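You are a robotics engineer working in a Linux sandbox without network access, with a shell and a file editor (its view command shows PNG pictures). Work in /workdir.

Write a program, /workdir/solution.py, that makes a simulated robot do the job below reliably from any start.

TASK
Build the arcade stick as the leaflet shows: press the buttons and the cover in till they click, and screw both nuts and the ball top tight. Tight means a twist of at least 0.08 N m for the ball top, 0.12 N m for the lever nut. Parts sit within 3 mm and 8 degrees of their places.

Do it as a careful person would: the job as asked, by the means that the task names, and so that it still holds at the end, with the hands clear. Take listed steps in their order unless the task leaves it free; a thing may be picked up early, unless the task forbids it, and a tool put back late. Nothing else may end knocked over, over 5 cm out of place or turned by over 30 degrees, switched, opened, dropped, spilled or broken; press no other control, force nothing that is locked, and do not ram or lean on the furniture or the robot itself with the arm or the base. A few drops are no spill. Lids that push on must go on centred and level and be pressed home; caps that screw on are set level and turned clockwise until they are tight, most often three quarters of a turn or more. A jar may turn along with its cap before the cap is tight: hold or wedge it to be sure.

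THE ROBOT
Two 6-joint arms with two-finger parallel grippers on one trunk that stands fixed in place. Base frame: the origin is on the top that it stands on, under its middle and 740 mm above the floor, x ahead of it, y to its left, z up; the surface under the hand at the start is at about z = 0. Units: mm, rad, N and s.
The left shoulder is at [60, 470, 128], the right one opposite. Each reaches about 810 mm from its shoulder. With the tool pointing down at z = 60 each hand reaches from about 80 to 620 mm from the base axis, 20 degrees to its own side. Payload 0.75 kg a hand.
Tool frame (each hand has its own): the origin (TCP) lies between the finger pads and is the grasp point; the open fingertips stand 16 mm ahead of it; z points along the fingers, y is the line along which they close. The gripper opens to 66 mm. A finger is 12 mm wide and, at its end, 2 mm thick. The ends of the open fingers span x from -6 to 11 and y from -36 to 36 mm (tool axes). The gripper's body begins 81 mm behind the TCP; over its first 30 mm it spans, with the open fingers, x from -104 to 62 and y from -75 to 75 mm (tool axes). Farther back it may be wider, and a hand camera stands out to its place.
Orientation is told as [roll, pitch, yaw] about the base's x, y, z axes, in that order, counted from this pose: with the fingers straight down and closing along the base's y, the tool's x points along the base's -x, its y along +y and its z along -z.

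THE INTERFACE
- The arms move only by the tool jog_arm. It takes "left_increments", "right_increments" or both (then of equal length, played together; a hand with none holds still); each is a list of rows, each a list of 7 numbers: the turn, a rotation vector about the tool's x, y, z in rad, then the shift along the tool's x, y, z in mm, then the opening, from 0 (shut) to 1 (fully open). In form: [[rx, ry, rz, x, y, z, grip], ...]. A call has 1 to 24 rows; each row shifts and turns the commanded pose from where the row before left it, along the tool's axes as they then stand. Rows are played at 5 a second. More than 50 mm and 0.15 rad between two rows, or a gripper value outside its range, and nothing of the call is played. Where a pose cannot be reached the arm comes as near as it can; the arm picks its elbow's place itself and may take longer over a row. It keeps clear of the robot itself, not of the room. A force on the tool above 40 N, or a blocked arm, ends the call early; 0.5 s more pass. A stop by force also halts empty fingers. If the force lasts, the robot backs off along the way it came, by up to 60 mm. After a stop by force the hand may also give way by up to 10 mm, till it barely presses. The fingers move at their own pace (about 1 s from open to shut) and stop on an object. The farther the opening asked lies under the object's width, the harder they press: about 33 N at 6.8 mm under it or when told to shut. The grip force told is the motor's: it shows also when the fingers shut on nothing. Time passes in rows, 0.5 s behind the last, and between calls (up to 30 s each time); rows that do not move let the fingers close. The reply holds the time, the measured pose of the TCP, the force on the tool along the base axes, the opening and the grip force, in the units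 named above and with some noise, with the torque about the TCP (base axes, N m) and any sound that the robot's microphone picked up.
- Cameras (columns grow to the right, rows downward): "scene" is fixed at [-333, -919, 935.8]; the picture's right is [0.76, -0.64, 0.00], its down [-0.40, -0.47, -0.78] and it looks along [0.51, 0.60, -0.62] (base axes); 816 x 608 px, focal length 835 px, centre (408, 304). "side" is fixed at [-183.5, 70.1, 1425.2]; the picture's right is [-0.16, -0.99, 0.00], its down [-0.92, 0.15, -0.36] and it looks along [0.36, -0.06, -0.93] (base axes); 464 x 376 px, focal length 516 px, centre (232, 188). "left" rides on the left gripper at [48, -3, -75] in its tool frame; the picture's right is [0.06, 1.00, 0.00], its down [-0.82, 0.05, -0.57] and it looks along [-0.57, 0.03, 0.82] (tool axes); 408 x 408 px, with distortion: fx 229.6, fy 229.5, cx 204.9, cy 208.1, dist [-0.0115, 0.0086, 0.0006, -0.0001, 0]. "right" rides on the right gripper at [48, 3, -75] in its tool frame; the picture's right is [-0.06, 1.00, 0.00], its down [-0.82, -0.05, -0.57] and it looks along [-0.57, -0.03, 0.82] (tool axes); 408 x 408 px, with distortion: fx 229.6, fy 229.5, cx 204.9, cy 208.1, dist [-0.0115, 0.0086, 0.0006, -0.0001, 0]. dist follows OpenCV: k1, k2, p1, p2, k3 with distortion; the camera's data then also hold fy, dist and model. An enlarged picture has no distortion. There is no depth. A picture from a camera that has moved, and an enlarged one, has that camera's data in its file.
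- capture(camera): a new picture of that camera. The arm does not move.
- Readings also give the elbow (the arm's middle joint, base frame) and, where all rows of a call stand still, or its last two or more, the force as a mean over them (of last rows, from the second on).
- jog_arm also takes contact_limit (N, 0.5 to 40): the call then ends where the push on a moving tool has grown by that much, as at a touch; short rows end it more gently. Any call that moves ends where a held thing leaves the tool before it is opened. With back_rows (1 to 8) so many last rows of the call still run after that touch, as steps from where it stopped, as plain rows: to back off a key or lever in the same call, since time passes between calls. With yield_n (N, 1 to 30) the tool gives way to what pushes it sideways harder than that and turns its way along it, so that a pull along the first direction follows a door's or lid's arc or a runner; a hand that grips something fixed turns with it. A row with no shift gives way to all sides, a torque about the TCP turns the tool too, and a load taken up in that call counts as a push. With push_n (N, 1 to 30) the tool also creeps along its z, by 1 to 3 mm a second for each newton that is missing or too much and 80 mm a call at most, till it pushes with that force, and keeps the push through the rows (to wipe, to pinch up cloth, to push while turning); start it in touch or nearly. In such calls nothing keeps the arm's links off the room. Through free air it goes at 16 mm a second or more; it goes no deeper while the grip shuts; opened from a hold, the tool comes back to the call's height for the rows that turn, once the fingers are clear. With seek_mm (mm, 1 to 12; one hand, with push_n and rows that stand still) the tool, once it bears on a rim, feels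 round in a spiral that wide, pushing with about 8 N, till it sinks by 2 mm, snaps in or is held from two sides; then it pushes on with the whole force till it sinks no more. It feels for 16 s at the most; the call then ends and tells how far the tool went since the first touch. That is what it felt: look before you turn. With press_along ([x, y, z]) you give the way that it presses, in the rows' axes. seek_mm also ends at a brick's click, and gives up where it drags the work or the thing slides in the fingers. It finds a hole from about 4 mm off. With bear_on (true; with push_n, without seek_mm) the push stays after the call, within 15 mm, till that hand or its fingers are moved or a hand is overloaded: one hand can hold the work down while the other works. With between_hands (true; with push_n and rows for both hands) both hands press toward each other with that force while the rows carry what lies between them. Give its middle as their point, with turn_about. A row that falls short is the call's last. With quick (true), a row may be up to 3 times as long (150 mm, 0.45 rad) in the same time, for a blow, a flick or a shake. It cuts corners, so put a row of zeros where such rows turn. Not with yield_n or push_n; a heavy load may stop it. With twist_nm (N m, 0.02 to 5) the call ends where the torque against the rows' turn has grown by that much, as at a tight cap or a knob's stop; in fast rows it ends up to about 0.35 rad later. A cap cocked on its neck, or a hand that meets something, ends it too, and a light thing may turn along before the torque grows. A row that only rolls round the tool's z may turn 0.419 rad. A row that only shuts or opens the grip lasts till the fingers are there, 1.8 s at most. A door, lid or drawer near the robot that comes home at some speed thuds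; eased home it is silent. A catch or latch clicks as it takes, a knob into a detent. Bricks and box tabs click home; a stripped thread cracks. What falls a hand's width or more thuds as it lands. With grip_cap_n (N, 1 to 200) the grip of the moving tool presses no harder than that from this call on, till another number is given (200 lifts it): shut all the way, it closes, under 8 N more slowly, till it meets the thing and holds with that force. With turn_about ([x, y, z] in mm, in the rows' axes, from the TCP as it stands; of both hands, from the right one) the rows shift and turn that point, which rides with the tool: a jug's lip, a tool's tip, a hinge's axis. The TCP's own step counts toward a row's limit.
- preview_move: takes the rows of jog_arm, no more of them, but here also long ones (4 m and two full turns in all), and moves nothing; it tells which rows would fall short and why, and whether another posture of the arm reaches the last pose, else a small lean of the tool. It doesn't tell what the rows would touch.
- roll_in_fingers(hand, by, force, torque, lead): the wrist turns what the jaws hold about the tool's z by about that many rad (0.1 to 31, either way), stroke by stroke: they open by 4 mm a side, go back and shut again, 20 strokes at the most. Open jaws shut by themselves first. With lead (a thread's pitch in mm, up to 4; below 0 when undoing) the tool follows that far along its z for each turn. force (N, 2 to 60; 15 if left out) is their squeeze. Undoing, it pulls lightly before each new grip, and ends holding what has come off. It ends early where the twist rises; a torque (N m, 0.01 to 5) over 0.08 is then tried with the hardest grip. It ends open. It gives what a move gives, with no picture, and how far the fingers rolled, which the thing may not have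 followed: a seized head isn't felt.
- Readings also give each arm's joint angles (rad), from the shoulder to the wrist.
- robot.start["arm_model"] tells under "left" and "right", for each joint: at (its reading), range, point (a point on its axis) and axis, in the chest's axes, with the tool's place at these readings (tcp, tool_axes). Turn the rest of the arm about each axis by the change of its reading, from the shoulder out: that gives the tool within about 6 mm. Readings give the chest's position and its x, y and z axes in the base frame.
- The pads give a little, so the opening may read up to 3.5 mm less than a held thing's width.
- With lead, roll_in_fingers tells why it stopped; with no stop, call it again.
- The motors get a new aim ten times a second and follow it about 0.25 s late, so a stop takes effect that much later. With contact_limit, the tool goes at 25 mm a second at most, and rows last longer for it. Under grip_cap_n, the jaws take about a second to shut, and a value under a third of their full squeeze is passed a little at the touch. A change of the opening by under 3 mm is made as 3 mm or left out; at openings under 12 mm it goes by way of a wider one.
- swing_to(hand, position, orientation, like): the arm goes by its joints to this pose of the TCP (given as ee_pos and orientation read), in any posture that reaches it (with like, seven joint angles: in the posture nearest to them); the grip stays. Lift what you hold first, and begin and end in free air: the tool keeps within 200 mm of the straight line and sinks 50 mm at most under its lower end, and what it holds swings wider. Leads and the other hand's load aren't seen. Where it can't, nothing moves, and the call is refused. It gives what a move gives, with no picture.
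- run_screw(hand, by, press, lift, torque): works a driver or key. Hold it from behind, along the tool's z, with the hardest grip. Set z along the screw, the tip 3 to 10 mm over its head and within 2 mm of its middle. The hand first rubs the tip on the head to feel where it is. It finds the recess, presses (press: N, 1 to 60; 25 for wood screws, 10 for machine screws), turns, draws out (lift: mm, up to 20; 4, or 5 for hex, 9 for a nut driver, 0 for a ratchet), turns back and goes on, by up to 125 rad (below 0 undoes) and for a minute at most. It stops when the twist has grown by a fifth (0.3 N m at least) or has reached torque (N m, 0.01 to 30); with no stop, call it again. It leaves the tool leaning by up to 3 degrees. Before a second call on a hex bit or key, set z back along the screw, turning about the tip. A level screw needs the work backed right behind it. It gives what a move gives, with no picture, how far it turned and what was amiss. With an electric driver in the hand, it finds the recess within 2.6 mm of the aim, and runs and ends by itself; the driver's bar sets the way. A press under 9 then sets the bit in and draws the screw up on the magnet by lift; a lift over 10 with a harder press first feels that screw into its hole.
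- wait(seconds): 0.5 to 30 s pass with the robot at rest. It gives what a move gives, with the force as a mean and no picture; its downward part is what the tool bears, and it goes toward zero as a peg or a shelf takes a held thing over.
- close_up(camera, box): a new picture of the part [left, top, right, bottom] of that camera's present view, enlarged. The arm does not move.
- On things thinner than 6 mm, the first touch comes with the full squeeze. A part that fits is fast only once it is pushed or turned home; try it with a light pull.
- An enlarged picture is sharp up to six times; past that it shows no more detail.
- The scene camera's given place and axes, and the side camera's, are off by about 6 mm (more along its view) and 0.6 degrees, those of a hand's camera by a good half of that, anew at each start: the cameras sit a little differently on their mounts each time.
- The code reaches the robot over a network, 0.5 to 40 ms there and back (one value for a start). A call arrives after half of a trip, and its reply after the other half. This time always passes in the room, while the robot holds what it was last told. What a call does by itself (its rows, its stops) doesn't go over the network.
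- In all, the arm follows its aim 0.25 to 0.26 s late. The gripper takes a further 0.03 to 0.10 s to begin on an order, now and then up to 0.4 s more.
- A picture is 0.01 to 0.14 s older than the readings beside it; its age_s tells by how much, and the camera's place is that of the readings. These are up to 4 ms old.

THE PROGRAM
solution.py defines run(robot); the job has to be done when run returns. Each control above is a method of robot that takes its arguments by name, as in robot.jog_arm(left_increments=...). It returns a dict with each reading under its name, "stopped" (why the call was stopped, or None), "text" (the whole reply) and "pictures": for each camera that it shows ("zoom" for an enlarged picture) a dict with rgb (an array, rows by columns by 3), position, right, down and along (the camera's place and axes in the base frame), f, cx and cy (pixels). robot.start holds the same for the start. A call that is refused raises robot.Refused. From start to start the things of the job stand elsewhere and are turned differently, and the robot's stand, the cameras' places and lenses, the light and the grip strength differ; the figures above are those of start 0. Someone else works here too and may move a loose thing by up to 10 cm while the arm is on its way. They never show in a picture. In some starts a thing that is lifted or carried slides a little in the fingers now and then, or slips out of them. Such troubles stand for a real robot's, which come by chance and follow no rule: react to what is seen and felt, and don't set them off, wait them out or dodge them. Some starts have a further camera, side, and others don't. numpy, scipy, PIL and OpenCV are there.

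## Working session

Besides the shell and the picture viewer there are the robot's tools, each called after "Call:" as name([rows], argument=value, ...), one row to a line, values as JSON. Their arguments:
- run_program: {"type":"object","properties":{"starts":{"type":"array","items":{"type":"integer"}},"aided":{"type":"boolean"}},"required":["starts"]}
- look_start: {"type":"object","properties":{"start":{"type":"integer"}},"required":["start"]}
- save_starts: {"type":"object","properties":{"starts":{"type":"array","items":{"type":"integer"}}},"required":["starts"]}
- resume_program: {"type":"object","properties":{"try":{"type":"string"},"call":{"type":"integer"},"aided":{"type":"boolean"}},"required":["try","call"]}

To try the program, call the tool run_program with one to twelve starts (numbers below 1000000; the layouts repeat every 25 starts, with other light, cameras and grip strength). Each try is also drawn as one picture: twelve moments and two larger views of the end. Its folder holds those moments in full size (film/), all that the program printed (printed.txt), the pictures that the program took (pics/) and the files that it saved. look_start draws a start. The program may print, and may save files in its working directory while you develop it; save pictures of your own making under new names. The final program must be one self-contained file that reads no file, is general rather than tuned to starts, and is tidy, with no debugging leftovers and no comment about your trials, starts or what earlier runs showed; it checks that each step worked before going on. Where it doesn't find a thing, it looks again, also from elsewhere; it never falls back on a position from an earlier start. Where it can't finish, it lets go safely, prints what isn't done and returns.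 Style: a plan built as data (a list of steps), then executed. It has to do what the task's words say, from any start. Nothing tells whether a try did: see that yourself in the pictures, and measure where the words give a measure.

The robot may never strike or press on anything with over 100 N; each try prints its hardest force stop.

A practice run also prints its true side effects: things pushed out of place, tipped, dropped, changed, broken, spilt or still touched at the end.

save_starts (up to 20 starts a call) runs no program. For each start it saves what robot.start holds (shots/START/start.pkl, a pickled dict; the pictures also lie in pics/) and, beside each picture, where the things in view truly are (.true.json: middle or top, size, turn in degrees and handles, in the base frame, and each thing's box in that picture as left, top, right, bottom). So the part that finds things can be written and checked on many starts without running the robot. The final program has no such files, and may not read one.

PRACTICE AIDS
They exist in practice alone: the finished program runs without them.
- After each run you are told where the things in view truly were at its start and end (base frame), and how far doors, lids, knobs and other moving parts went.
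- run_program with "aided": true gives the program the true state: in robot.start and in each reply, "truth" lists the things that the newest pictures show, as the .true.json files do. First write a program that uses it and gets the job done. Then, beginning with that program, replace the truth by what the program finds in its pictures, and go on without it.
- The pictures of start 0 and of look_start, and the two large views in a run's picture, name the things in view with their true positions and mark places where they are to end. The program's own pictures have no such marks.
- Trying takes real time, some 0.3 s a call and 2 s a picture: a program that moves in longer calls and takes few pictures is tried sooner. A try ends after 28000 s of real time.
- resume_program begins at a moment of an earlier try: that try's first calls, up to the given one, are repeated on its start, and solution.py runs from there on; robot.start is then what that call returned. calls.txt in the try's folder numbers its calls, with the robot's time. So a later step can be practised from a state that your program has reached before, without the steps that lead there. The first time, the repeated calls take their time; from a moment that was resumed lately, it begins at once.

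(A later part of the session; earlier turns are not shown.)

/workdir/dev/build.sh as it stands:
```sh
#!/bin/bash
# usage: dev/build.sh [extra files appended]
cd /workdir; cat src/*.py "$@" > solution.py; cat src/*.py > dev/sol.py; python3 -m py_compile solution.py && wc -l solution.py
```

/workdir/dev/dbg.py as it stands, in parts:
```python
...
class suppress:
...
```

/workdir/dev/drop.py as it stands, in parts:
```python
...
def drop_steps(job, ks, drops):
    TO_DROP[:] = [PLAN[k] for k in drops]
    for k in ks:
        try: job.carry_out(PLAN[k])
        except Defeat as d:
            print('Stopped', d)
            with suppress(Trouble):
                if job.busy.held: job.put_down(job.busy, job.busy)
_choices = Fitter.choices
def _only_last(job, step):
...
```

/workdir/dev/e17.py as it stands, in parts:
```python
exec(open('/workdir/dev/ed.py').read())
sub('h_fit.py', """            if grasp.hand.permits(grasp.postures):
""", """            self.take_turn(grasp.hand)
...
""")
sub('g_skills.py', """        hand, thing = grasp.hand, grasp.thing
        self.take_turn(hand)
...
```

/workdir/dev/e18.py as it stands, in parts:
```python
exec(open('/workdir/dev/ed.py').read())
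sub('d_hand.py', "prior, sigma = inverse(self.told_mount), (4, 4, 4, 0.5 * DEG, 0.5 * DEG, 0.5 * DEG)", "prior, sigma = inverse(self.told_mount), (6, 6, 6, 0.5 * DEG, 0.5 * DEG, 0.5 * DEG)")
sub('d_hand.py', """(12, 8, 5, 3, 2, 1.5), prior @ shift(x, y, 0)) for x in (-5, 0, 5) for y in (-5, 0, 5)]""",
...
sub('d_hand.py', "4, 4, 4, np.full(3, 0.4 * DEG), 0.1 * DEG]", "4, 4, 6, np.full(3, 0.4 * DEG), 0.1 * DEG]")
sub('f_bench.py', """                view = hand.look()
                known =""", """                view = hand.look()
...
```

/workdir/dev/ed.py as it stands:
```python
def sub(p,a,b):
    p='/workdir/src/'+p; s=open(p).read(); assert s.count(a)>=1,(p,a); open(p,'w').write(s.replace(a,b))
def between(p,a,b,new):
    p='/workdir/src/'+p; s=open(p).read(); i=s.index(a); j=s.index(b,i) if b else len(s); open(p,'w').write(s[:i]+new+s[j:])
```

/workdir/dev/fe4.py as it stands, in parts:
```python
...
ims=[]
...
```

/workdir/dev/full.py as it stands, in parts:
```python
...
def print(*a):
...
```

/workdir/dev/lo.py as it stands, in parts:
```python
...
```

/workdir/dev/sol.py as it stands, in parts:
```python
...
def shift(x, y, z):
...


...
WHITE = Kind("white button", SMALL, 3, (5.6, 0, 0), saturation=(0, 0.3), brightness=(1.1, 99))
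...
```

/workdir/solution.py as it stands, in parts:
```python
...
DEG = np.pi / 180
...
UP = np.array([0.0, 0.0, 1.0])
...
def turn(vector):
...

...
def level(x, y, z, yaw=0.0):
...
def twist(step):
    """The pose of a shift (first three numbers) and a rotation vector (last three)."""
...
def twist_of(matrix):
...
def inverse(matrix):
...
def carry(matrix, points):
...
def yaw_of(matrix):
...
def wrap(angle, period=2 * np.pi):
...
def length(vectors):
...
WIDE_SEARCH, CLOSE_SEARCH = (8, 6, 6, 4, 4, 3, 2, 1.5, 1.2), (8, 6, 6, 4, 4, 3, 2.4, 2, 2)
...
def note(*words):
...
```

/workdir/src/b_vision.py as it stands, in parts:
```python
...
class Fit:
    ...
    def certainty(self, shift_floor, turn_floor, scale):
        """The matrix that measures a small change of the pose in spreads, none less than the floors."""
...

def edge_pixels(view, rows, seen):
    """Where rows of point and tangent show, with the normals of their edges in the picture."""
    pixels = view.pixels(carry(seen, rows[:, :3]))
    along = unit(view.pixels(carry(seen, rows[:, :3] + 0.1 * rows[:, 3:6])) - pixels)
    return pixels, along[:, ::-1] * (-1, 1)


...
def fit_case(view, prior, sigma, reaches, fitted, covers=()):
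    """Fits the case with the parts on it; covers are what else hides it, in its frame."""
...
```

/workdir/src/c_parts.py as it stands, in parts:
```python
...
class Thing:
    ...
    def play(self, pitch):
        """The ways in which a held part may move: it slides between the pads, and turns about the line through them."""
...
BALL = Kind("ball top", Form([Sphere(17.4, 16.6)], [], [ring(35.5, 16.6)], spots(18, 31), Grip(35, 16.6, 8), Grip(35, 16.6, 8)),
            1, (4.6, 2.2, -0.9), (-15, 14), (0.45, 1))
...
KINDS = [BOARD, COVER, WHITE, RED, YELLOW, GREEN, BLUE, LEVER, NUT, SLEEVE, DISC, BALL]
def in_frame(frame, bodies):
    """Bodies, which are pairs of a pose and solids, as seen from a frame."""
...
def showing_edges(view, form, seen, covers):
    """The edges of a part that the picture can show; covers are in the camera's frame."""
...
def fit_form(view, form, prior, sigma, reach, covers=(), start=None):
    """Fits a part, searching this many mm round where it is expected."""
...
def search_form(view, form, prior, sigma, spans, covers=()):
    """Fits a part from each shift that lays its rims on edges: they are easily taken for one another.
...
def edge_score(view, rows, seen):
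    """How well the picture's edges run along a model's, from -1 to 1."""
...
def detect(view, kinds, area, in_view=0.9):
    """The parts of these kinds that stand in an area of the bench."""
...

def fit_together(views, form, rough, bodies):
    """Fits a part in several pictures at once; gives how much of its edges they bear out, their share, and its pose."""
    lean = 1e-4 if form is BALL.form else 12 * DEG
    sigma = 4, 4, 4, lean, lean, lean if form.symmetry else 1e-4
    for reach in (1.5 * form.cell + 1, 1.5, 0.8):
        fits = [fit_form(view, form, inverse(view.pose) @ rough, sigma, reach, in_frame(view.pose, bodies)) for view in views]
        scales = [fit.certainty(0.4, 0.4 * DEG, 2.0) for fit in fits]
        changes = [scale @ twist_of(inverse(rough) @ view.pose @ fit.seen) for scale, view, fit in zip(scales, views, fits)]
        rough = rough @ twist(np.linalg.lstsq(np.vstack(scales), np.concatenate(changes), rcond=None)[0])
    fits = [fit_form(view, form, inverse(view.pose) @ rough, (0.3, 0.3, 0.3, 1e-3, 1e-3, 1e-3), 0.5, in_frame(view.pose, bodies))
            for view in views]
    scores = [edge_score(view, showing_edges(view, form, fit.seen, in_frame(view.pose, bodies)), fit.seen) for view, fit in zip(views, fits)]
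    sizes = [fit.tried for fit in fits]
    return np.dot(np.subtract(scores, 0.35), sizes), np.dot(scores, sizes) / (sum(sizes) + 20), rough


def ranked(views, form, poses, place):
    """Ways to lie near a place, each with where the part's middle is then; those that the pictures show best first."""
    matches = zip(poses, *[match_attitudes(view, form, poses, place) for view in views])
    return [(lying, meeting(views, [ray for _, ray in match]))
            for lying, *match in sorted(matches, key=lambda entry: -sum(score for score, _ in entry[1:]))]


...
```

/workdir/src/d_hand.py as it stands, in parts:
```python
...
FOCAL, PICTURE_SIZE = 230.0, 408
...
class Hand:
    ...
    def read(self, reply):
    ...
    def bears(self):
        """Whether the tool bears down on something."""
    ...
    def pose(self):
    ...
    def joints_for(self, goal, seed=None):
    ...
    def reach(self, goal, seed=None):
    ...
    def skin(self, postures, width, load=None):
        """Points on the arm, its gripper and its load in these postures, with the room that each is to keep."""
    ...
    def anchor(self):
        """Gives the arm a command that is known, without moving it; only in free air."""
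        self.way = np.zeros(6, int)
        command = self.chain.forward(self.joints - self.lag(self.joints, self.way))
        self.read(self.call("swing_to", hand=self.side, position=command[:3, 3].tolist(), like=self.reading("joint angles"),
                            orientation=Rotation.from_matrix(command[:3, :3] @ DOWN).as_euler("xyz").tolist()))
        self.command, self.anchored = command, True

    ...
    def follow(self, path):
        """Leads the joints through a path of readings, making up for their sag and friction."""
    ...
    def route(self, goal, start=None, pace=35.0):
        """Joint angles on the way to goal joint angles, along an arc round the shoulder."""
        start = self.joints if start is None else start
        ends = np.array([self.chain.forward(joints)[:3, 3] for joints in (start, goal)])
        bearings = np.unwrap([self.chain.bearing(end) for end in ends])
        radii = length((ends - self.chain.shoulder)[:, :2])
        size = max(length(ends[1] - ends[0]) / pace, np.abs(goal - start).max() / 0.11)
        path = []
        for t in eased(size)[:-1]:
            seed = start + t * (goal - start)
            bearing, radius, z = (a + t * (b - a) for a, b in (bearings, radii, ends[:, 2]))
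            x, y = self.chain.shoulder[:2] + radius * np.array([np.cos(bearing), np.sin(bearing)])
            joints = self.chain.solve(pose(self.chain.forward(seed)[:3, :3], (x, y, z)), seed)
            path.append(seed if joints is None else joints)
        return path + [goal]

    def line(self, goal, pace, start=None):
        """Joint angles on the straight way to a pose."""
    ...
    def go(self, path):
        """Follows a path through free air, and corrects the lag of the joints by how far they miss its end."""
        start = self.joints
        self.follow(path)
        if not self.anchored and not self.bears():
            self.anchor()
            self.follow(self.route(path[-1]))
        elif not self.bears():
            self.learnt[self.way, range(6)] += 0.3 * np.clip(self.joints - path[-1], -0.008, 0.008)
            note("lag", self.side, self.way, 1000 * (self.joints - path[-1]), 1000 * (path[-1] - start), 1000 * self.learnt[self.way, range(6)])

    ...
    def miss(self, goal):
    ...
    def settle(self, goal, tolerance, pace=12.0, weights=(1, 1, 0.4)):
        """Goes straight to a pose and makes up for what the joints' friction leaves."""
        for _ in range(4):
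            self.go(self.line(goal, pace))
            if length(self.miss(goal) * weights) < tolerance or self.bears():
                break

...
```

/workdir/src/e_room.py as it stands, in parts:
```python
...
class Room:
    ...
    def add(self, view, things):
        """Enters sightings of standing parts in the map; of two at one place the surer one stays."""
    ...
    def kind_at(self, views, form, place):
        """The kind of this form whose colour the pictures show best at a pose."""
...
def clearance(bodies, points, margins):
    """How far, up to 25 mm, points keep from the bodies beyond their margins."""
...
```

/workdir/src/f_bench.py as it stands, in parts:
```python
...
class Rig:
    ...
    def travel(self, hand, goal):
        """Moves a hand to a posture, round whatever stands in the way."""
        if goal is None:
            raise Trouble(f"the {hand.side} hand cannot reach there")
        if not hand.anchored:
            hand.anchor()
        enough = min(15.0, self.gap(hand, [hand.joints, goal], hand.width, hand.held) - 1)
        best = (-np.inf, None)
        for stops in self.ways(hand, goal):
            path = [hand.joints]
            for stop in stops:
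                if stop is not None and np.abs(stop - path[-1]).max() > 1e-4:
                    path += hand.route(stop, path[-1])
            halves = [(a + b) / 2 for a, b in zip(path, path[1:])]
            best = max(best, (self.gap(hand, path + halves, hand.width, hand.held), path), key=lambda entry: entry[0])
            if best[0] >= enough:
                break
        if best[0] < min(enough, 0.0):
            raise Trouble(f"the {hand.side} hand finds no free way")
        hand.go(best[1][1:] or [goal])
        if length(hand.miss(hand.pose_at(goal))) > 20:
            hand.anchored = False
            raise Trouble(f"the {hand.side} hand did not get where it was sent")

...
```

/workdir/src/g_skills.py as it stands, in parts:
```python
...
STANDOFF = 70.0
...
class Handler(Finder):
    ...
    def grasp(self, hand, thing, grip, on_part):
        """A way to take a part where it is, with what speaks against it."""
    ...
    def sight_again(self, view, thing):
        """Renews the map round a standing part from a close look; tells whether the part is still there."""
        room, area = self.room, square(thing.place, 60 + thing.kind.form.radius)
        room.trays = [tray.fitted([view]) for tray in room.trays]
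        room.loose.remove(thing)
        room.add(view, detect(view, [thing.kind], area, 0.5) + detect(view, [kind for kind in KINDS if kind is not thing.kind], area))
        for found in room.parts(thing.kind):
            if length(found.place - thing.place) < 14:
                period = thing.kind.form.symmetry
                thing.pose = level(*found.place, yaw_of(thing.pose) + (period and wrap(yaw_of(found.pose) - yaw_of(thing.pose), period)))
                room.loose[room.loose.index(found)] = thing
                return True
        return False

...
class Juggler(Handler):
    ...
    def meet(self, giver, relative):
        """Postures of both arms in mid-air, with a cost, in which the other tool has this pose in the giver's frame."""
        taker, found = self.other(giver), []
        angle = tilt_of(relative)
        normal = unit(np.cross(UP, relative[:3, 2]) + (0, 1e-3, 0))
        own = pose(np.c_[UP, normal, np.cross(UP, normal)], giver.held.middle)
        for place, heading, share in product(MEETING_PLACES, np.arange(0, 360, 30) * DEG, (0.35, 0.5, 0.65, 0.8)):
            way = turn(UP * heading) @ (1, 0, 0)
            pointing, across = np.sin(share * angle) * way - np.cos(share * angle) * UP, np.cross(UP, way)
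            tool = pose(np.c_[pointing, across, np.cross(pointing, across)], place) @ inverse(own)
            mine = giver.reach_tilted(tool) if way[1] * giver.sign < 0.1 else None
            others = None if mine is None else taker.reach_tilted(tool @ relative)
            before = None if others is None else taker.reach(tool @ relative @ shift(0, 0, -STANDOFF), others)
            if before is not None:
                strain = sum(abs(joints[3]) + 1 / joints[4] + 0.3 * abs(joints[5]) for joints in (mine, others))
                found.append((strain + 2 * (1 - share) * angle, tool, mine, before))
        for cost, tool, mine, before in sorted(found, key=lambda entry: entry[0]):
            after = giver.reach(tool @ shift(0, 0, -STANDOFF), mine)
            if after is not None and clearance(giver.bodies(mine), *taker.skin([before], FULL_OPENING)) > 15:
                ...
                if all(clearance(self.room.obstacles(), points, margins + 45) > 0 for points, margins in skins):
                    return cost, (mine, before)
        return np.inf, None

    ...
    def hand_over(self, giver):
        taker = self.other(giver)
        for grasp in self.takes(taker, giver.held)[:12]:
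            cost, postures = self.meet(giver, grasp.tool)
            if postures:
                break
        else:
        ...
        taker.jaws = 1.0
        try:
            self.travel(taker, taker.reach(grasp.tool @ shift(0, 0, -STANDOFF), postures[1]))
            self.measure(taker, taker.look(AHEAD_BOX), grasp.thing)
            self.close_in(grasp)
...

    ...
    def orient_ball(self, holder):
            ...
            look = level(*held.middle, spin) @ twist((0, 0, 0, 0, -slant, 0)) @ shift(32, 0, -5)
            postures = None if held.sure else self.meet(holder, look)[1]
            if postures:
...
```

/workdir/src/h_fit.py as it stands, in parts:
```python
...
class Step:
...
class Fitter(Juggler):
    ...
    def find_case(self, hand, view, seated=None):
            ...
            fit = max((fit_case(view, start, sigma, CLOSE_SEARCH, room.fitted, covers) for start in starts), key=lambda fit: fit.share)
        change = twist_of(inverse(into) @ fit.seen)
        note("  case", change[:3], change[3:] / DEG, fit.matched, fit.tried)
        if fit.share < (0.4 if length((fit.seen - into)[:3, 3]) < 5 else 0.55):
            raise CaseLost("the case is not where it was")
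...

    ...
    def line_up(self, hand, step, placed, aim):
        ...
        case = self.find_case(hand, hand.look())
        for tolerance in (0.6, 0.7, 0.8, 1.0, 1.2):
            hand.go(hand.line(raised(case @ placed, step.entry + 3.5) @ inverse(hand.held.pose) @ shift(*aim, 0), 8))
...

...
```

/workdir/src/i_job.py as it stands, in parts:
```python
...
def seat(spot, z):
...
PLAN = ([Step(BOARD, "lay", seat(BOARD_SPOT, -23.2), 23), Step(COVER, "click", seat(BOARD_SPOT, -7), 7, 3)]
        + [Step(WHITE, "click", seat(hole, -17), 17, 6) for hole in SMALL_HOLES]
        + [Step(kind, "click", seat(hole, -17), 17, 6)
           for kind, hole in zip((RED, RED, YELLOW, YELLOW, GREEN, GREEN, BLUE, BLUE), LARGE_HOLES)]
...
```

```bash
cd /workdir; awk '$3>=553 && $3<=561' runs/043_start156/trace.txt | cut -c1-130; awk '$1>=550 && $1<=560' runs/043_start156/lag.txt | cut -c1-200; cat > dev/e19.py <<'EOF'
exec(open('/workdir/dev/ed.py').read())
sub('f_bench.py', """        if not hand.anchored:
            hand.anchor()
        enough""", """        with suppress(Trouble):
            hand.anchor()
        enough""")
sub('d_hand.py', '''"""Gives the arm a command that is known, without moving it; only in free air."""''',
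 '''"""Gives the arm a command that is known, which a sum of many rows is not, without moving it; only in free air."""''')
sub('h_fit.py', "for tolerance in (0.6, 0.7, 0.8, 1.0, 1.2):", "for tolerance in np.linspace(0.6, 1.4, 8):")
sub('i_job.py', 'Step(WHITE, "click", seat(hole, -17), 17, 6)', 'Step(WHITE, "click", seat(hole, -17), 17, 6, 10)')
sub('i_job.py', 'Step(kind, "click", seat(hole, -17), 17, 6)', 'Step(kind, "click", seat(hole, -17), 17, 6, 10)')
sub('g_skills.py', """            self.travel(taker, taker.reach(grasp.tool @ shift(0, 0, -STANDOFF), postures[1]))
""", """            self.travel(taker, taker.joints_for(grasp.tool @ shift(0, 0, -STANDOFF), postures[1]))
""")
EOF
python3 dev/e19.py; dev/build.sh; cat dev/r2.py dev/drop.py | head -70
```

```text
[0.0+0.8s c=None] 553 close_up {'camera': 'left', 'box': [84, 10, 324, 250]}
[0.6+2.4s c=945.6] 554 jog_arm left rows=7 p=[367.1, 210.8, 51.3] F=[0.9, -0.4, 2.6] w=32.0 g=0.1 stop=None ["left joints allow a 
[0.0+1.0s c=None] 555 close_up {'camera': 'left', 'box': [84, 10, 324, 250]}
[0.1+1.9s c=948.2] 556 jog_arm left rows=7 p=[365.7, 209.6, 23.4] F=[0.5, -1.5, 2.3] w=32.0 g=0.0 stop=None ["left joints allow a 
[0.0+1.9s c=950.2] 557 jog_arm left rows=6 p=[366.4, 208.8, 24.1] F=[-1.6, 1.0, -1.5] w=32.0 g=0.0 stop=None ["left joints allow a
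[0.0+1.7s c=952.2] 558 jog_arm left rows=6 p=[366.6, 208.9, 23.8] F=[3.5, -3.0, 0.2] w=32.0 g=0.1 stop=None ["left joints allow a 
[0.0+2.0s c=954.1] 559 jog_arm left rows=6 p=[364.1, 212.3, 21.2] F=[2.5, -2.0, 0.5] w=32.0 g=0.1 stop=None ["left joints allow a 
[0.0+1.3s c=955.3] 560 jog_arm left rows=1 p=[364.0, 212.5, 21.1] F=[1.9, -2.4, -1.3] w=40.0 g=0.0 stop=None ["left joints allow a
[0.0+1.8s c=957.5] 561 jog_arm left rows=7 p=[363.7, 214.1, 71.0] F=[1.0, -0.7, -2.9] w=40.0 g=0.0 stop=None ["left joints allow a
552 lag left [-2 -2  2  0 -2 -2] [-0.55 -4.88  3.37  1.09 -4.31  0.78] [ -442.48   -79.9    265.73     3.38  -182.91 -2542.62] [ 3.88 -3.16 -0.87  0.96  0.72  1.37]
554 lag left [ 0  2  2  0 -2 -1] [ 3.55 -3.23  0.31 -4.67  3.21  7.9 ] [  -0.02   67.37   67.01    0.41 -132.12   -2.13] [ 2.5  -4.66 -0.78 -0.44  1.69  4.01]
556 lag left [-1  2  2  1 -2 -1] [ 4.42  0.19  1.47 -1.53  0.92  2.4 ] [ -3.4   46.84  32.67   6.23 -82.76  -7.97] [ 2.03 -4.6  -0.34  0.8   1.96  4.73]
557 lag left [-1  0 -1  1 -1 -1] [ 4.53  0.52 -1.88 -1.03  1.65 -1.85] [-4.42 -0.19 -1.47  1.53 -0.92 -2.4 ] [ 3.39 -0.59 -1.71  0.49  2.14  4.18]
558 lag left [-1  0  1  1 -1  1] [ 2.89  0.51 -0.78  1.57 -1.03 -0.75] [-4.53 -0.52  1.88  1.03 -1.65  1.85] [ 4.25 -0.44 -0.81  0.96  1.83  4.23]
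559 lag left [-1  0  1 -1  1  0] [ 2.63 -0.52 11.61 -2.94 -2.58  2.7 ] [-2.89 -0.51  0.78 -1.57  1.03  0.75] [ 5.04 -0.6   1.59 -4.4   2.18  1.25]
2570 solution.py

def run(robot):
    job = Job(Counter(robot)); job.calibrate(); job.survey(); upgrade(job); checkpoint(job, 'surveyed')
    ks = [0, 1, 2, int(RNG.choice([5, 7])), int(RNG.choice([9, 11]))] if RNG.random() < 0.2 else [13, 14, 16, 17, 18]
    drop_steps(job, ks, ks)
    job.withdraw()

RNG = np.random.default_rng()
TO_DROP = []
_hover = Fitter.hover
def _drop_hover(job, hand, step):
    if step in [s for s in TO_DROP if s is step]:
        TO_DROP[:] = [s for s in TO_DROP if s is not step]
        goal = raised(job.room.case @ job.seating(hand, step, hand.held.pose)[1], step.entry + 30) @ inverse(hand.held.pose)
        t = RNG.uniform(0, 0.8); here = hand.pose
        p = here[:3, 3] * (1 - t) + goal[:3, 3] * t; p[2] = max(p[2], 60 + job.room.top(p) + step.kind.form.grip.height, 100 if abs(p[1]) < 240 else 0) + RNG.uniform(0, 30)
        for _ in range(30):
            j = hand.reach(tool_pose(p, yaw_of(here) + RNG.uniform(-.5, .5), RNG.uniform(-.3, .3) if step.kind is BALL else RNG.choice([-1, 1]) * RNG.uniform(.3, .9)))
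            if j is not None and job.gap(hand, [j], hand.width, hand.held) > 8: job.travel(hand, j); break
        print('Try DROP', step.kind.name, 'at', hand.pose[:3, 3], lean_of(hand.pose) / DEG)
        hand.set_opening(66)
    return _hover(job, hand, step)
Step.__eq__ = lambda a, b: a is b
Fitter.hover = _drop_hover
def drop_steps(job, ks, drops):
    TO_DROP[:] = [PLAN[k] for k in drops]
    for k in ks:
        try: job.carry_out(PLAN[k])
        except Defeat as d:
            print('Stopped', d)
            with suppress(Trouble):
                if job.busy.held: job.put_down(job.busy, job.busy)
_choices = Fitter.choices
def _only_last(job, step):
    last = job.room.parts(step.kind)[-1]
    return (g for g in _choices(job, step) if g.thing is last or step in TO_DROP)
Fitter.choices = _only_last
```

```bash
cd /workdir; ls -l --time-style=full-iso runs/043_start*/film.png runs/043_start133/* | awk '{print $7,$9}' | head -20; grep "real" runs/043_start185/log.txt | awk '{s+=$6} END{print s}'; grep -n "note(" src/*.py | cut -c1-110; cat runs/043_start133/printed.txt | tail -3
```

```text
07:05:03.328380437 runs/043_start133/lag.txt
07:02:26.374491193 runs/043_start133/printed.txt
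07:02:26.076373805 runs/043_start133/solution.py
07:05:05.852380544 runs/043_start133/trace.txt
00:00:00.000000000 runs/043_start134/film.png
00:00:00.000000000 runs/043_start146/film.png
00:00:00.000000000 runs/043_start147/film.png
00:00:00.000000000 runs/043_start148/film.png
00:00:00.000000000 runs/043_start149/film.png
00:00:00.000000000 runs/043_start150/film.png
00:00:00.000000000 runs/043_start156/film.png
00:00:00.000000000 runs/043_start157/film.png
00:00:00.000000000 runs/043_start185/film.png
 
 
 
00:00:00.000000000 000_left.json
00:00:00.000000000 000_left.png
00:00:00.000000000 000_right.json
00:00:00.000000000 000_right.png
1747
src/c_parts.py:441:    note("  located", [(int(a), round(b, 2), int(tilt_of(c) / DEG)) for a, b, c in fits])
src/c_parts.py:458:    note("  hole", darkness.max(), (darkness > 0).sum())
src/d_hand.py:399:            note("lag", self.side, self.way, 1000 * (self.joints - path[-1]), 1000 * (path[-
src/d_hand.py:448:            note("twist", goal - lacking, self.width, self.pose[:3, 3], self.reading("force"
src/g_skills.py:44:        note("examined", kind.name, place, score, *(() if found is None else (found[:3, 3],
src/g_skills.py:62:        note("leads", len(new), np.round(leads[:6]).tolist())
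src/g_skills.py:218:        note("  raw", twist_of(inverse(prior) @ fit.seen) / [1, 1, 1, DEG, DEG, DEG], fit.
src/g_skills.py:264:        note("width", hand.width, hand.miss(grasp.tool), hand.reading("force"))
src/g_skills.py:286:                note("  tipped ", twist_of(inverse(prior) @ tipped.seen) / [1, 1, 1, DEG, 
src/g_skills.py:288:        note("  in hand", twist_of(inverse(prior) @ fit.seen) / [1, 1, 1, DEG, DEG, DEG], 
src/g_skills.py:293:        note("held", held.place)
src/g_skills.py:404:        note("hand over", giver.side, grasp.cost, cost, lean_of(grasp.on_part) / DEG, tilt
src/h_fit.py:69:                note("grasp", grasp.hand.side, grasp.thing.place, grasp.cost, grasp.opening, l
src/h_fit.py:105:        note("  case", change[:3], change[3:] / DEG, fit.matched, fit.tried)
src/h_fit.py:128:            note("off", hand.miss(tool) - UP * step.entry)
src/h_fit.py:137:            note("down", depth, hand.miss(tool), hand.reading("force"))
src/h_fit.py:145:        note("touch", hand.miss(tool), hand.reading("force"))
src/h_fit.py:152:        note("turned", hand.miss(turned), hand.reading("force"))
src/h_fit.py:155:            note("pulled", hand.miss(low), hand.reading("force"))
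src/h_fit.py:196:        note("seated", twist_of(inverse(into @ placed) @ fit.seen) / [1, 1, 1, DEG, DEG, DEG]
src/h_fit.py:214:                note("push", force, hand.miss(tool), hand.reading("force"), hand.snaps)
src/h_fit.py:239:            note("left", left, hand.miss(goal), hand.reading("force"))
src/h_fit.py:243:            note("     ", angle, hand.miss(goal), hand.reading("force"), hand.reading("wrist_
src/i_job.py:68:def note(*words):
```

```bash
cd /workdir; cat > dev/e20.py <<'EOF'
exec(open('/workdir/dev/ed.py').read())
sub('d_hand.py', """        for _ in range(4):
            self.go(self.line(goal, pace))
            if length(self.miss(goal) * weights) < tolerance or self.bears():""", """        for slack in np.linspace(1, 1.8, 7):
            self.go(self.line(goal, pace))
            if length(self.miss(goal) * weights) < slack * tolerance or self.bears():""")
sub('d_hand.py', """        start = self.joints
        self.follow(path)
""", """        self.follow(path)
""")
sub('d_hand.py', "1000 * (path[-1] - start), ", "0 * self.joints, ")
sub('h_fit.py', """        change = twist_of(inverse(into) @ fit.seen)
        note("  case", change[:3], change[3:] / DEG, fit.matched, fit.tried)
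""", """        note("  case", twist_of(inverse(into) @ fit.seen) / [1, 1, 1, DEG, DEG, DEG], fit.matched, fit.tried)
""")
EOF
python3 dev/e20.py; cat > dev/final.py <<'EOF'
"builds the clean solution.py from src/"
import ast, glob, re, builtins
text = ''.join(open(f).read() for f in sorted(glob.glob('/workdir/src/*.py')))
lines, drop = text.split('\n'), set()
for node in ast.walk(ast.parse(text)):
    if isinstance(node, ast.Expr) and isinstance(node.value, ast.Call) and getattr(node.value.func, 'id', '') == 'note':
        drop |= set(range(node.lineno - 1, node.end_lineno))
    if isinstance(node, ast.FunctionDef) and node.name == 'note':
        drop |= set(range(node.lineno - 1, node.end_lineno + 2))
text = '\n'.join(l for k, l in enumerate(lines) if k not in drop)
open('/workdir/solution.py', 'w').write(text)
tree = ast.parse(text); compile(text, 's', 'exec')
words = re.findall(r'[A-Za-z_]\w*', text)
for node in ast.walk(tree):
    if isinstance(node, (ast.FunctionDef, ast.ClassDef)) and words.count(node.name) < 2 and node.name not in ('run', '__init__'): print('unused', node.name)
    if isinstance(node, ast.FunctionDef):
        names = [n for n in ast.walk(node) if isinstance(n, ast.Name)]
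        loads = {n.id for n in names if isinstance(n.ctx, ast.Load)}
        for name in {n.id for n in names if isinstance(n.ctx, ast.Store)} | {a.arg for a in node.args.args}:
            if name not in loads and name not in ('_', 'self'): print('unused', name, 'in', node.name)
for node in tree.body:
    for n in ast.walk(node) if isinstance(node, ast.Assign) else ():
        if isinstance(n, ast.Name) and isinstance(n.ctx, ast.Store) and words.count(n.id) < 2: print('unused', n.id)
    for a in node.names if isinstance(node, (ast.Import, ast.ImportFrom)) else ():
        if words.count(a.asname or a.name) < 2: print('unused import', a.name)
print(len(text.split('\n')), 'lines; longest', max(map(len, text.split('\n'))), '; over 130:', sum(len(l) > 130 for l in text.split('\n')))
EOF
dev/build.sh; python3 dev/final.py; grep -n "note\|open(\|pickle" solution.py; sed -n 150,225p src/b_vision.py; head -c 600 runs/043_start150/calls.txt
```

```text
2568 solution.py
unused cost in hand_over
2541 lines; longest 141 ; over 130: 11
STUDS = [(-92, 14), (-92, -66)]
CASE_BODY = Prism(300, 190, -CASE_HEIGHT, 0, 12)
CASE_SOLIDS = [CASE_BODY] + [cylinder(6.1, 0, 7.4, *stud, bevel=1.05) for stud in STUDS]
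OPENINGS = ([cylinder(30.4, 0, 0, *hole) for hole in LARGE_HOLES]
            + [cylinder(24.4, 0, 0, *hole) for hole in SMALL_HOLES] + [BOARD_POCKET, LEVER_POCKET])
STRIPE = [(150, 43.7), (-24.5, 43.7), (-42.8, 19), (-42.8, -58), (-60.5, -74), (-150, -74),
          (-150, -83), (-59.5, -83), (-40.5, -65), (-40.5, 18), (-23.5, 34.8), (150, 34.8)]
LABEL = Prism(44, 16, 0, 0, 0.01, -3.5, 62.5)
LIGHTER, DARKER, LESS_ORANGE = (1.0, 0.0, 0.0), (-1.0, 0.0, 0.0), (-0.4, -0.9, 0.0)
STRIPE_EDGES = [((148, 43.7), (-22, 43.7), DARKER), ((-22, 34.6), (148, 34.6), LESS_ORANGE),
                ((-61, -74), (-148, -74), DARKER), ((-148, -83.1), (-61, -83.1), LESS_ORANGE),
                ((-40.5, -56), (-40.5, 17), DARKER), ((-42.8, 17), (-42.8, -56), DARKER)]
CASE_EDGES = np.vstack([with_contrast(shape.rim(0, 2.5)) for shape in OPENINGS + [CASE_BODY]]
                       + [with_contrast(stroke((*a, 0), (*b, 0), 2.5), tone) for a, b, tone in STRIPE_EDGES])


def band_pass(image, known):
    def mean(width):
        return cv2.GaussianBlur(image * known, (0, 0), width) / (cv2.GaussianBlur(known, (0, 0), width) + 1e-3)
    return (mean(1) - mean(6)) * known


def case_pattern():
    """How warm the colours of the case's top are, in cells of 2 mm."""
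    x, y = np.meshgrid(np.arange(-149.5, 150), np.arange(-94.5, 95))
    warmth = (distance_to(OPENINGS, np.dstack([x, y, 0 * x])) <= 0).astype(np.float32)
    cv2.fillPoly(warmth, [np.round(np.array(STRIPE) + (149.5, 94.5)).astype(np.int32)], 3)
    warmth = cv2.resize(warmth, None, fx=0.5, fy=0.5, interpolation=cv2.INTER_AREA)
    return band_pass(warmth, np.ones_like(warmth))


def plain_top(points):
    """Which points of the case's top lie well away from its outline, its openings and its print."""
    apart = [-cv2.pointPolygonTest(np.float32(STRIPE), (x, y), True) for x, y, _ in points]
    return np.min([apart, distance_to(OPENINGS + [LABEL], points), -CASE_BODY.distance(points - UP * 25)], axis=0) > 5


def search_case(view, seen, reach, yaws):
    """Rough poses of the case near an expected one, the best match first."""
    pattern = case_pattern()
    found = []
    for yaw in yaws:
        for scale in (-0.06, 0.0, 0.06):
            trial = seen @ level(0, 0, scale * inverse(seen)[2, 3], yaw)
            pixels, known = flatten(view, trial, np.arange(-149.0 - reach, 150 + reach, 2),
                                    np.arange(-94.0 - reach, 95 + reach, 2))
            warmth = np.clip(band_pass(view.sample(view.tones, pixels)[..., 1], known), -0.5, 0.5)
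            energy = ((cv2.matchTemplate(warmth ** 2, np.ones_like(pattern), cv2.TM_CCORR) + 5)
                      * (cv2.matchTemplate(known, pattern ** 2, cv2.TM_CCORR) + 50))
            _, score, _, (i, j) = cv2.minMaxLoc(cv2.matchTemplate(warmth, pattern, cv2.TM_CCORR) / np.sqrt(energy))
            found.append((score, trial @ shift(2 * i - reach, 2 * j - reach, 0)))
    return [trial for _, trial in sorted(found, key=lambda entry: -entry[0])]


def unhidden(rows, eye, covers):
    """The rows whose points no cover hides; covers are pairs of a pose and solids."""
    for place, solids in covers:
        into = inverse(place)
        points = carry(into, rows[:, :3])
        near = np.flatnonzero(distance_to(solids, points) < 70)
        rows = np.delete(rows, near[hidden(solids, carry(into, eye), points[near])], 0)
    return rows


def fit_case(view, prior, sigma, reaches, fitted, covers=()):
    """Fits the case with the parts on it; covers are what else hides it, in its frame."""
    eye = inverse(prior)[:3, 3]
    rows = [CASE_EDGES] + [with_contrast(stud.edges(eye, 1.5)) for stud in CASE_SOLIDS[1:]]
    for thing in fitted:
        own = thing.kind.form.edges(carry(inverse(thing.pose), eye), 4)
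        own = np.c_[carry(thing.pose, own[:, :3]), own[:, 3:] @ thing.pose[:3, :3].T]
        rows.append(with_contrast(own[own[:, 2] > 0.5]))
    rows = np.vstack(rows)
    covers = [(np.eye(4), CASE_SOLIDS[1:]), *covers] + [(thing.pose, thing.kind.form.solids) for thing in fitted]
    rows = unhidden(rows[view.shows(carry(prior, rows[:, :3]))], eye, covers)
    return fit_edges(view, lambda seen: rows[view.shows(carry(seen, rows[:, :3]))], prior, sigma, reaches)
1 0.1 s capture
2 0.2 s capture
3 1.0 s swing_to
4 3.2 s jog_arm
5 3.9 s swing_to
6 5.6 s jog_arm
7 5.6 s capture
8 9.4 s jog_arm
9 9.4 s capture
10 12.7 s jog_arm
11 12.7 s capture
12 16.1 s jog_arm
13 16.1 s capture
14 20.9 s jog_arm
15 20.9 s capture
16 23.5 s jog_arm
17 23.5 s capture
18 26.4 s jog_arm
19 26.4 s capture
20 30.0 s jog_arm
21 30.1 s capture
22 32.4 s jog_arm
23 32.5 s capture
24 36.3 s jog_arm
25 39.6 s jog_arm
26 39.6 s capture
27 43.8 s jog_arm
28 43.8 s capture
29 47.0 s jog_arm
30 47.0 s capture
31 50.3 s jog_arm
32 50.3 s capture
33 55.8 s jog_arm
34 55.8 s capture
35 5
```

```bash
cd /workdir; python3 - <<'EOF'
exec(open('/workdir/dev/ed.py').read())
sub('g_skills.py', """            cost, postures = self.meet(giver, grasp.tool)
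""", """            postures = self.meet(giver, grasp.tool)
""")
sub('g_skills.py', "giver.side, grasp.cost, cost, ", "giver.side, grasp.cost, ")
sub('g_skills.py', '"""Postures of both arms in mid-air, with a cost, in which the other tool has this pose in the giver\'s frame."""', '"""Postures of both arms in mid-air from which the other tool gets to this pose in the giver\'s frame; or None."""')
sub('g_skills.py', "for cost, tool, mine, before in sorted(found", "for _, tool, mine, before in sorted(found")
sub('g_skills.py', """                    return cost, (mine, before)
        return np.inf, None""", """                    return mine, before
        return None""")
sub('g_skills.py', "self.meet(holder, look)[1]", "self.meet(holder, look)")
EOF
dev/build.sh; python3 dev/final.py; awk 'length>128{print FILENAME":"FNR": "$0}' src/*.py | grep -v "note("
```

```text
2568 solution.py
2541 lines; longest 141 ; over 130: 11
src/c_parts.py:381:     return [level(0, 0, 0, yaw * DEG) @ pose(turn(turn(UP * bearing * DEG)[:, 0] * tilt * DEG), (0, 0, 0)) @ shift(*-form.middle)
src/c_parts.py:418:     fits = [fit_form(view, form, inverse(view.pose) @ rough, (0.3, 0.3, 0.3, 1e-3, 1e-3, 1e-3), 0.5, in_frame(view.pose, bodies))
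src/c_parts.py:420:     scores = [edge_score(view, showing_edges(view, form, fit.seen, in_frame(view.pose, bodies)), fit.seen) for view, fit in zip(views, fits)]
src/d_hand.py:16: CAMERA_MOUNTS = {side: pose(turn((0, 0, k * 3.43 * DEG)) @ turn((0, -35.08 * DEG, 0)) @ turn((0, 0, 90 * DEG)), (47.9, k * 2.85, z))
src/d_hand.py:277:         left, top = np.clip(FOCAL * point[:2] / point[2] + PICTURE_SIZE / 2 - half, 0, PICTURE_SIZE - 2 * half).astype(int).tolist()
src/d_hand.py:307:                           (12, 8, 5, 3, 2, 1.5), shift(*offset) @ prior) for offset in product((-5, 0, 5), (-5, 0, 5), (-12, -4, 4, 12))]
src/e_room.py:45:                 ((view.pixels(carry(inverse(view.pose), points[shown])) - goals) * pull).sum(1) for view, shown, goals, pull in found])
src/e_room.py:56:                     found.append((view, shown, pixels + offsets[:, None] * normals, normals * trust[:, None] * 2 / scale / reach))
src/e_room.py:170:         return max((kind for kind in KINDS if kind.form is form), key=lambda kind: resemblance(tones, np.array(kind.tones)).sum())
src/g_skills.py:48:         thing = Thing(room.kind_at(views, form, found), found, 1.0, 2.0, standing=False, sure=form is not BALL.form, examined=True)
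src/g_skills.py:208:                 cost += 1.5 * (1 - tools[0][:3, 0] @ inward) + 0.2 * (abs(postures[0][5]) + abs(postures[0][5] - hand.joints[5]))
src/g_skills.py:228:         room.add(view, detect(view, [thing.kind], area, 0.5) + detect(view, [kind for kind in KINDS if kind is not thing.kind], area))
src/g_skills.py:232:                 thing.pose = level(*found.place, yaw_of(thing.pose) + (period and wrap(yaw_of(found.pose) - yaw_of(thing.pose), period)))
src/g_skills.py:277:             return max((search_form(view, form, start, held.play(pitch), (0, 10)) for start in starts), key=lambda fit: fit.share)
src/g_skills.py:324:         """Sets the held part down for a hand to take; one that is not held from its top is laid down as it comes, and examined."""
src/g_skills.py:384:                     gap = min(clearance(fingers, carry(on_part @ shift(0, 0, -back), skin[:, :3]), skin[:, 3]) for back in (0, 8, 20))
src/h_fit.py:103:             fit = max((fit_case(view, start, sigma, CLOSE_SEARCH, room.fitted, covers) for start in starts), key=lambda fit: fit.share)
```

```bash
cd /workdir; cat > dev/e21.py <<'EOF'
exec(open('/workdir/dev/ed.py').read())
sub('c_parts.py', """    return [level(0, 0, 0, yaw * DEG) @ pose(turn(turn(UP * bearing * DEG)[:, 0] * tilt * DEG), (0, 0, 0)) @ shift(*-form.middle)
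            for bearing, tilt, yaw in flat + tilted]""", """    return [pose(turn(UP * yaw) @ turn(turn(UP * bearing)[:, 0] * tilt), (0, 0, 0)) @ shift(*-form.middle)
            for bearing, tilt, yaw in np.array(flat + tilted) * DEG]""")
between('c_parts.py', "def fit_together(", "def ranked(", '''def fit_together(views, form, rough, bodies):
    """Fits a part in several pictures at once; gives how much of its edges they bear out, their share, and its pose."""
    def fit_each(sigma, reach):
        return [fit_form(view, form, inverse(view.pose) @ rough, sigma, reach, hiding) for view, hiding in zip(views, covers)]

    covers = [in_frame(view.pose, bodies) for view in views]
    for reach in (1.5 * form.cell + 1, 1.5, 0.8):
        lean = 1e-4 if form is BALL.form else 12 * DEG
        fits = fit_each((4, 4, 4, lean, lean, lean if form.symmetry else 1e-4), reach)
        scales = [fit.certainty(0.4, 0.4 * DEG, 2.0) for fit in fits]
        changes = [scale @ twist_of(inverse(rough) @ view.pose @ fit.seen) for scale, view, fit in zip(scales, views, fits)]
        rough = rough @ twist(np.linalg.lstsq(np.vstack(scales), np.concatenate(changes), rcond=None)[0])
    fits = fit_each((0.3, 0.3, 0.3, 1e-3, 1e-3, 1e-3), 0.5)
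    scores = [edge_score(view, showing_edges(view, form, fit.seen, hiding), fit.seen)
              for view, fit, hiding in zip(views, fits, covers)]
    sizes = [fit.tried for fit in fits]
    return np.dot(np.subtract(scores, 0.35), sizes), np.dot(scores, sizes) / (sum(sizes) + 20), rough


''')
sub('d_hand.py', """CAMERA_MOUNTS = {side: pose(turn((0, 0, k * 3.43 * DEG)) @ turn((0, -35.08 * DEG, 0)) @ turn((0, 0, 90 * DEG)), (47.9, k * 2.85, z))
""", """CAMERA_TURN = turn((0, -35.08 * DEG, 0)) @ turn((0, 0, 90 * DEG))
CAMERA_MOUNTS = {side: pose(turn((0, 0, k * 3.43 * DEG)) @ CAMERA_TURN, (47.9, k * 2.85, z))
""")
sub('d_hand.py', """        left, top = np.clip(FOCAL * point[:2] / point[2] + PICTURE_SIZE / 2 - half, 0, PICTURE_SIZE - 2 * half).astype(int).tolist()
""", """        middle = FOCAL * point[:2] / point[2] + PICTURE_SIZE / 2
        left, top = np.clip(middle - half, 0, PICTURE_SIZE - 2 * half).astype(int).tolist()
""")
sub('d_hand.py', """(12, 8, 5, 3, 2, 1.5), shift(*offset) @ prior) for offset in product(""", """(12, 8, 5, 3, 2, 1.5), shift(*offset) @ prior)
                for offset in product(""")
sub('e_room.py', """ * pull).sum(1) for view, shown, goals, pull in found])""", """ * pull).sum(1)
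                for view, shown, goals, pull in found])""")
sub('e_room.py', """                    found.append((view, shown, pixels + offsets[:, None] * normals, normals * trust[:, None] * 2 / scale / reach))""",
"""                    pull = normals * trust[:, None] * 2 / scale / reach
                    found.append((view, shown, pixels + offsets[:, None] * normals, pull))""")
sub('e_room.py', """        return max((kind for kind in KINDS if kind.form is form), key=lambda kind: resemblance""", """        alike = [kind for kind in KINDS if kind.form is form]
        return max(alike, key=lambda kind: resemblance""")
sub('g_skills.py', """        thing = Thing(room.kind_at(views, form, found), found, 1.0, 2.0, standing=False, sure=form is not BALL.form, examined=True)""",
"""        thing = Thing(room.kind_at(views, form, found), found, sharpness=2.0, standing=False,
                      sure=form is not BALL.form, examined=True)""")
sub('g_skills.py', """                cost += 1.5 * (1 - tools[0][:3, 0] @ inward) + 0.2 * (abs""", """                cost += 1.5 * (1 - tools[0][:3, 0] @ inward)
                cost += 0.2 * (abs""")
sub('g_skills.py', """        room.add(view, detect(view, [thing.kind], area, 0.5) + detect(view, [kind for kind in KINDS if kind is not thing.kind], area))""",
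"""        others = [kind for kind in KINDS if kind is not thing.kind]
        room.add(view, detect(view, [thing.kind], area, 0.5) + detect(view, others, area))""")
sub('g_skills.py', """                period = thing.kind.form.symmetry
                thing.pose = level(*found.place, yaw_of(thing.pose) + (period and wrap(yaw_of(found.pose) - yaw_of(thing.pose), period)))""",
"""                period, yaw = thing.kind.form.symmetry, yaw_of(thing.pose)
                thing.pose = level(*found.place, yaw + (period and wrap(yaw_of(found.pose) - yaw, period)))""")
sub('g_skills.py', """            return max((search_form(view, form, start, held.play(pitch), (0, 10)) for start in starts), key=lambda fit: fit.share)""",
"""            return best_fit(search_form(view, form, start, held.play(pitch), (0, 10)) for start in starts)""")
sub('h_fit.py', """            fit = max((fit_case(view, start, sigma, CLOSE_SEARCH, room.fitted, covers) for start in starts), key=lambda fit: fit.share)""",
"""            fit = best_fit(fit_case(view, start, sigma, CLOSE_SEARCH, room.fitted, covers) for start in starts)""")
sub('b_vision.py', """def edge_pixels(view, rows, seen):""", """def best_fit(fits):
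    return max(fits, key=lambda fit: fit.share)


def edge_pixels(view, rows, seen):""")
sub('g_skills.py', '''"""Sets the held part down for a hand to take; one that is not held from its top is laid down as it comes, and examined."""''',
'''"""Sets the held part down for a hand to take; if not held from its top, it is laid down as it comes, and examined."""''')
sub('g_skills.py', """                    gap = min(clearance(fingers, carry(on_part @ shift(0, 0, -back), skin[:, :3]), skin[:, 3]) for back in (0, 8, 20))""",
"""                    gap = min(clearance(fingers, carry(on_part @ shift(0, 0, -back), skin[:, :3]), skin[:, 3])
                              for back in (0, 8, 20))""")
EOF
python3 dev/e21.py; dev/build.sh; python3 dev/lo.py runs/043_start148/ex_500.pkl runs/042_start124/ex_106.pkl | grep -v located; python3 dev/fe4.py | tail -1; python3 dev/sv2.py 043_start147 2>&1 | tail -3; python3 dev/final.py; cp -r src bak/src_run044
```

```text
2585 solution.py
043_start148/ex_500.pkl 16 score 0.61 tilt 10 moved 0.0 tilt was 10 13.4s
042_start124/ex_106.pkl 55 score 0.75 tilt 30 moved 42.1 tilt was 78 36.1s
043_start185  [-1.74  0.67 13.45] 204/210 d=[ 0.6  -0.84 -2.51]  [ 3.81  1.96 -6.62] 209/210 d=[-0.1  -0.07  0.27]
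  File "<string>", line 1045, in load
  File "<string>", line 1007, in frames
TypeError: unsupported operand type(s) for -: 'NoneType' and 'float'
2558 lines; longest 128 ; over 130: 0
```

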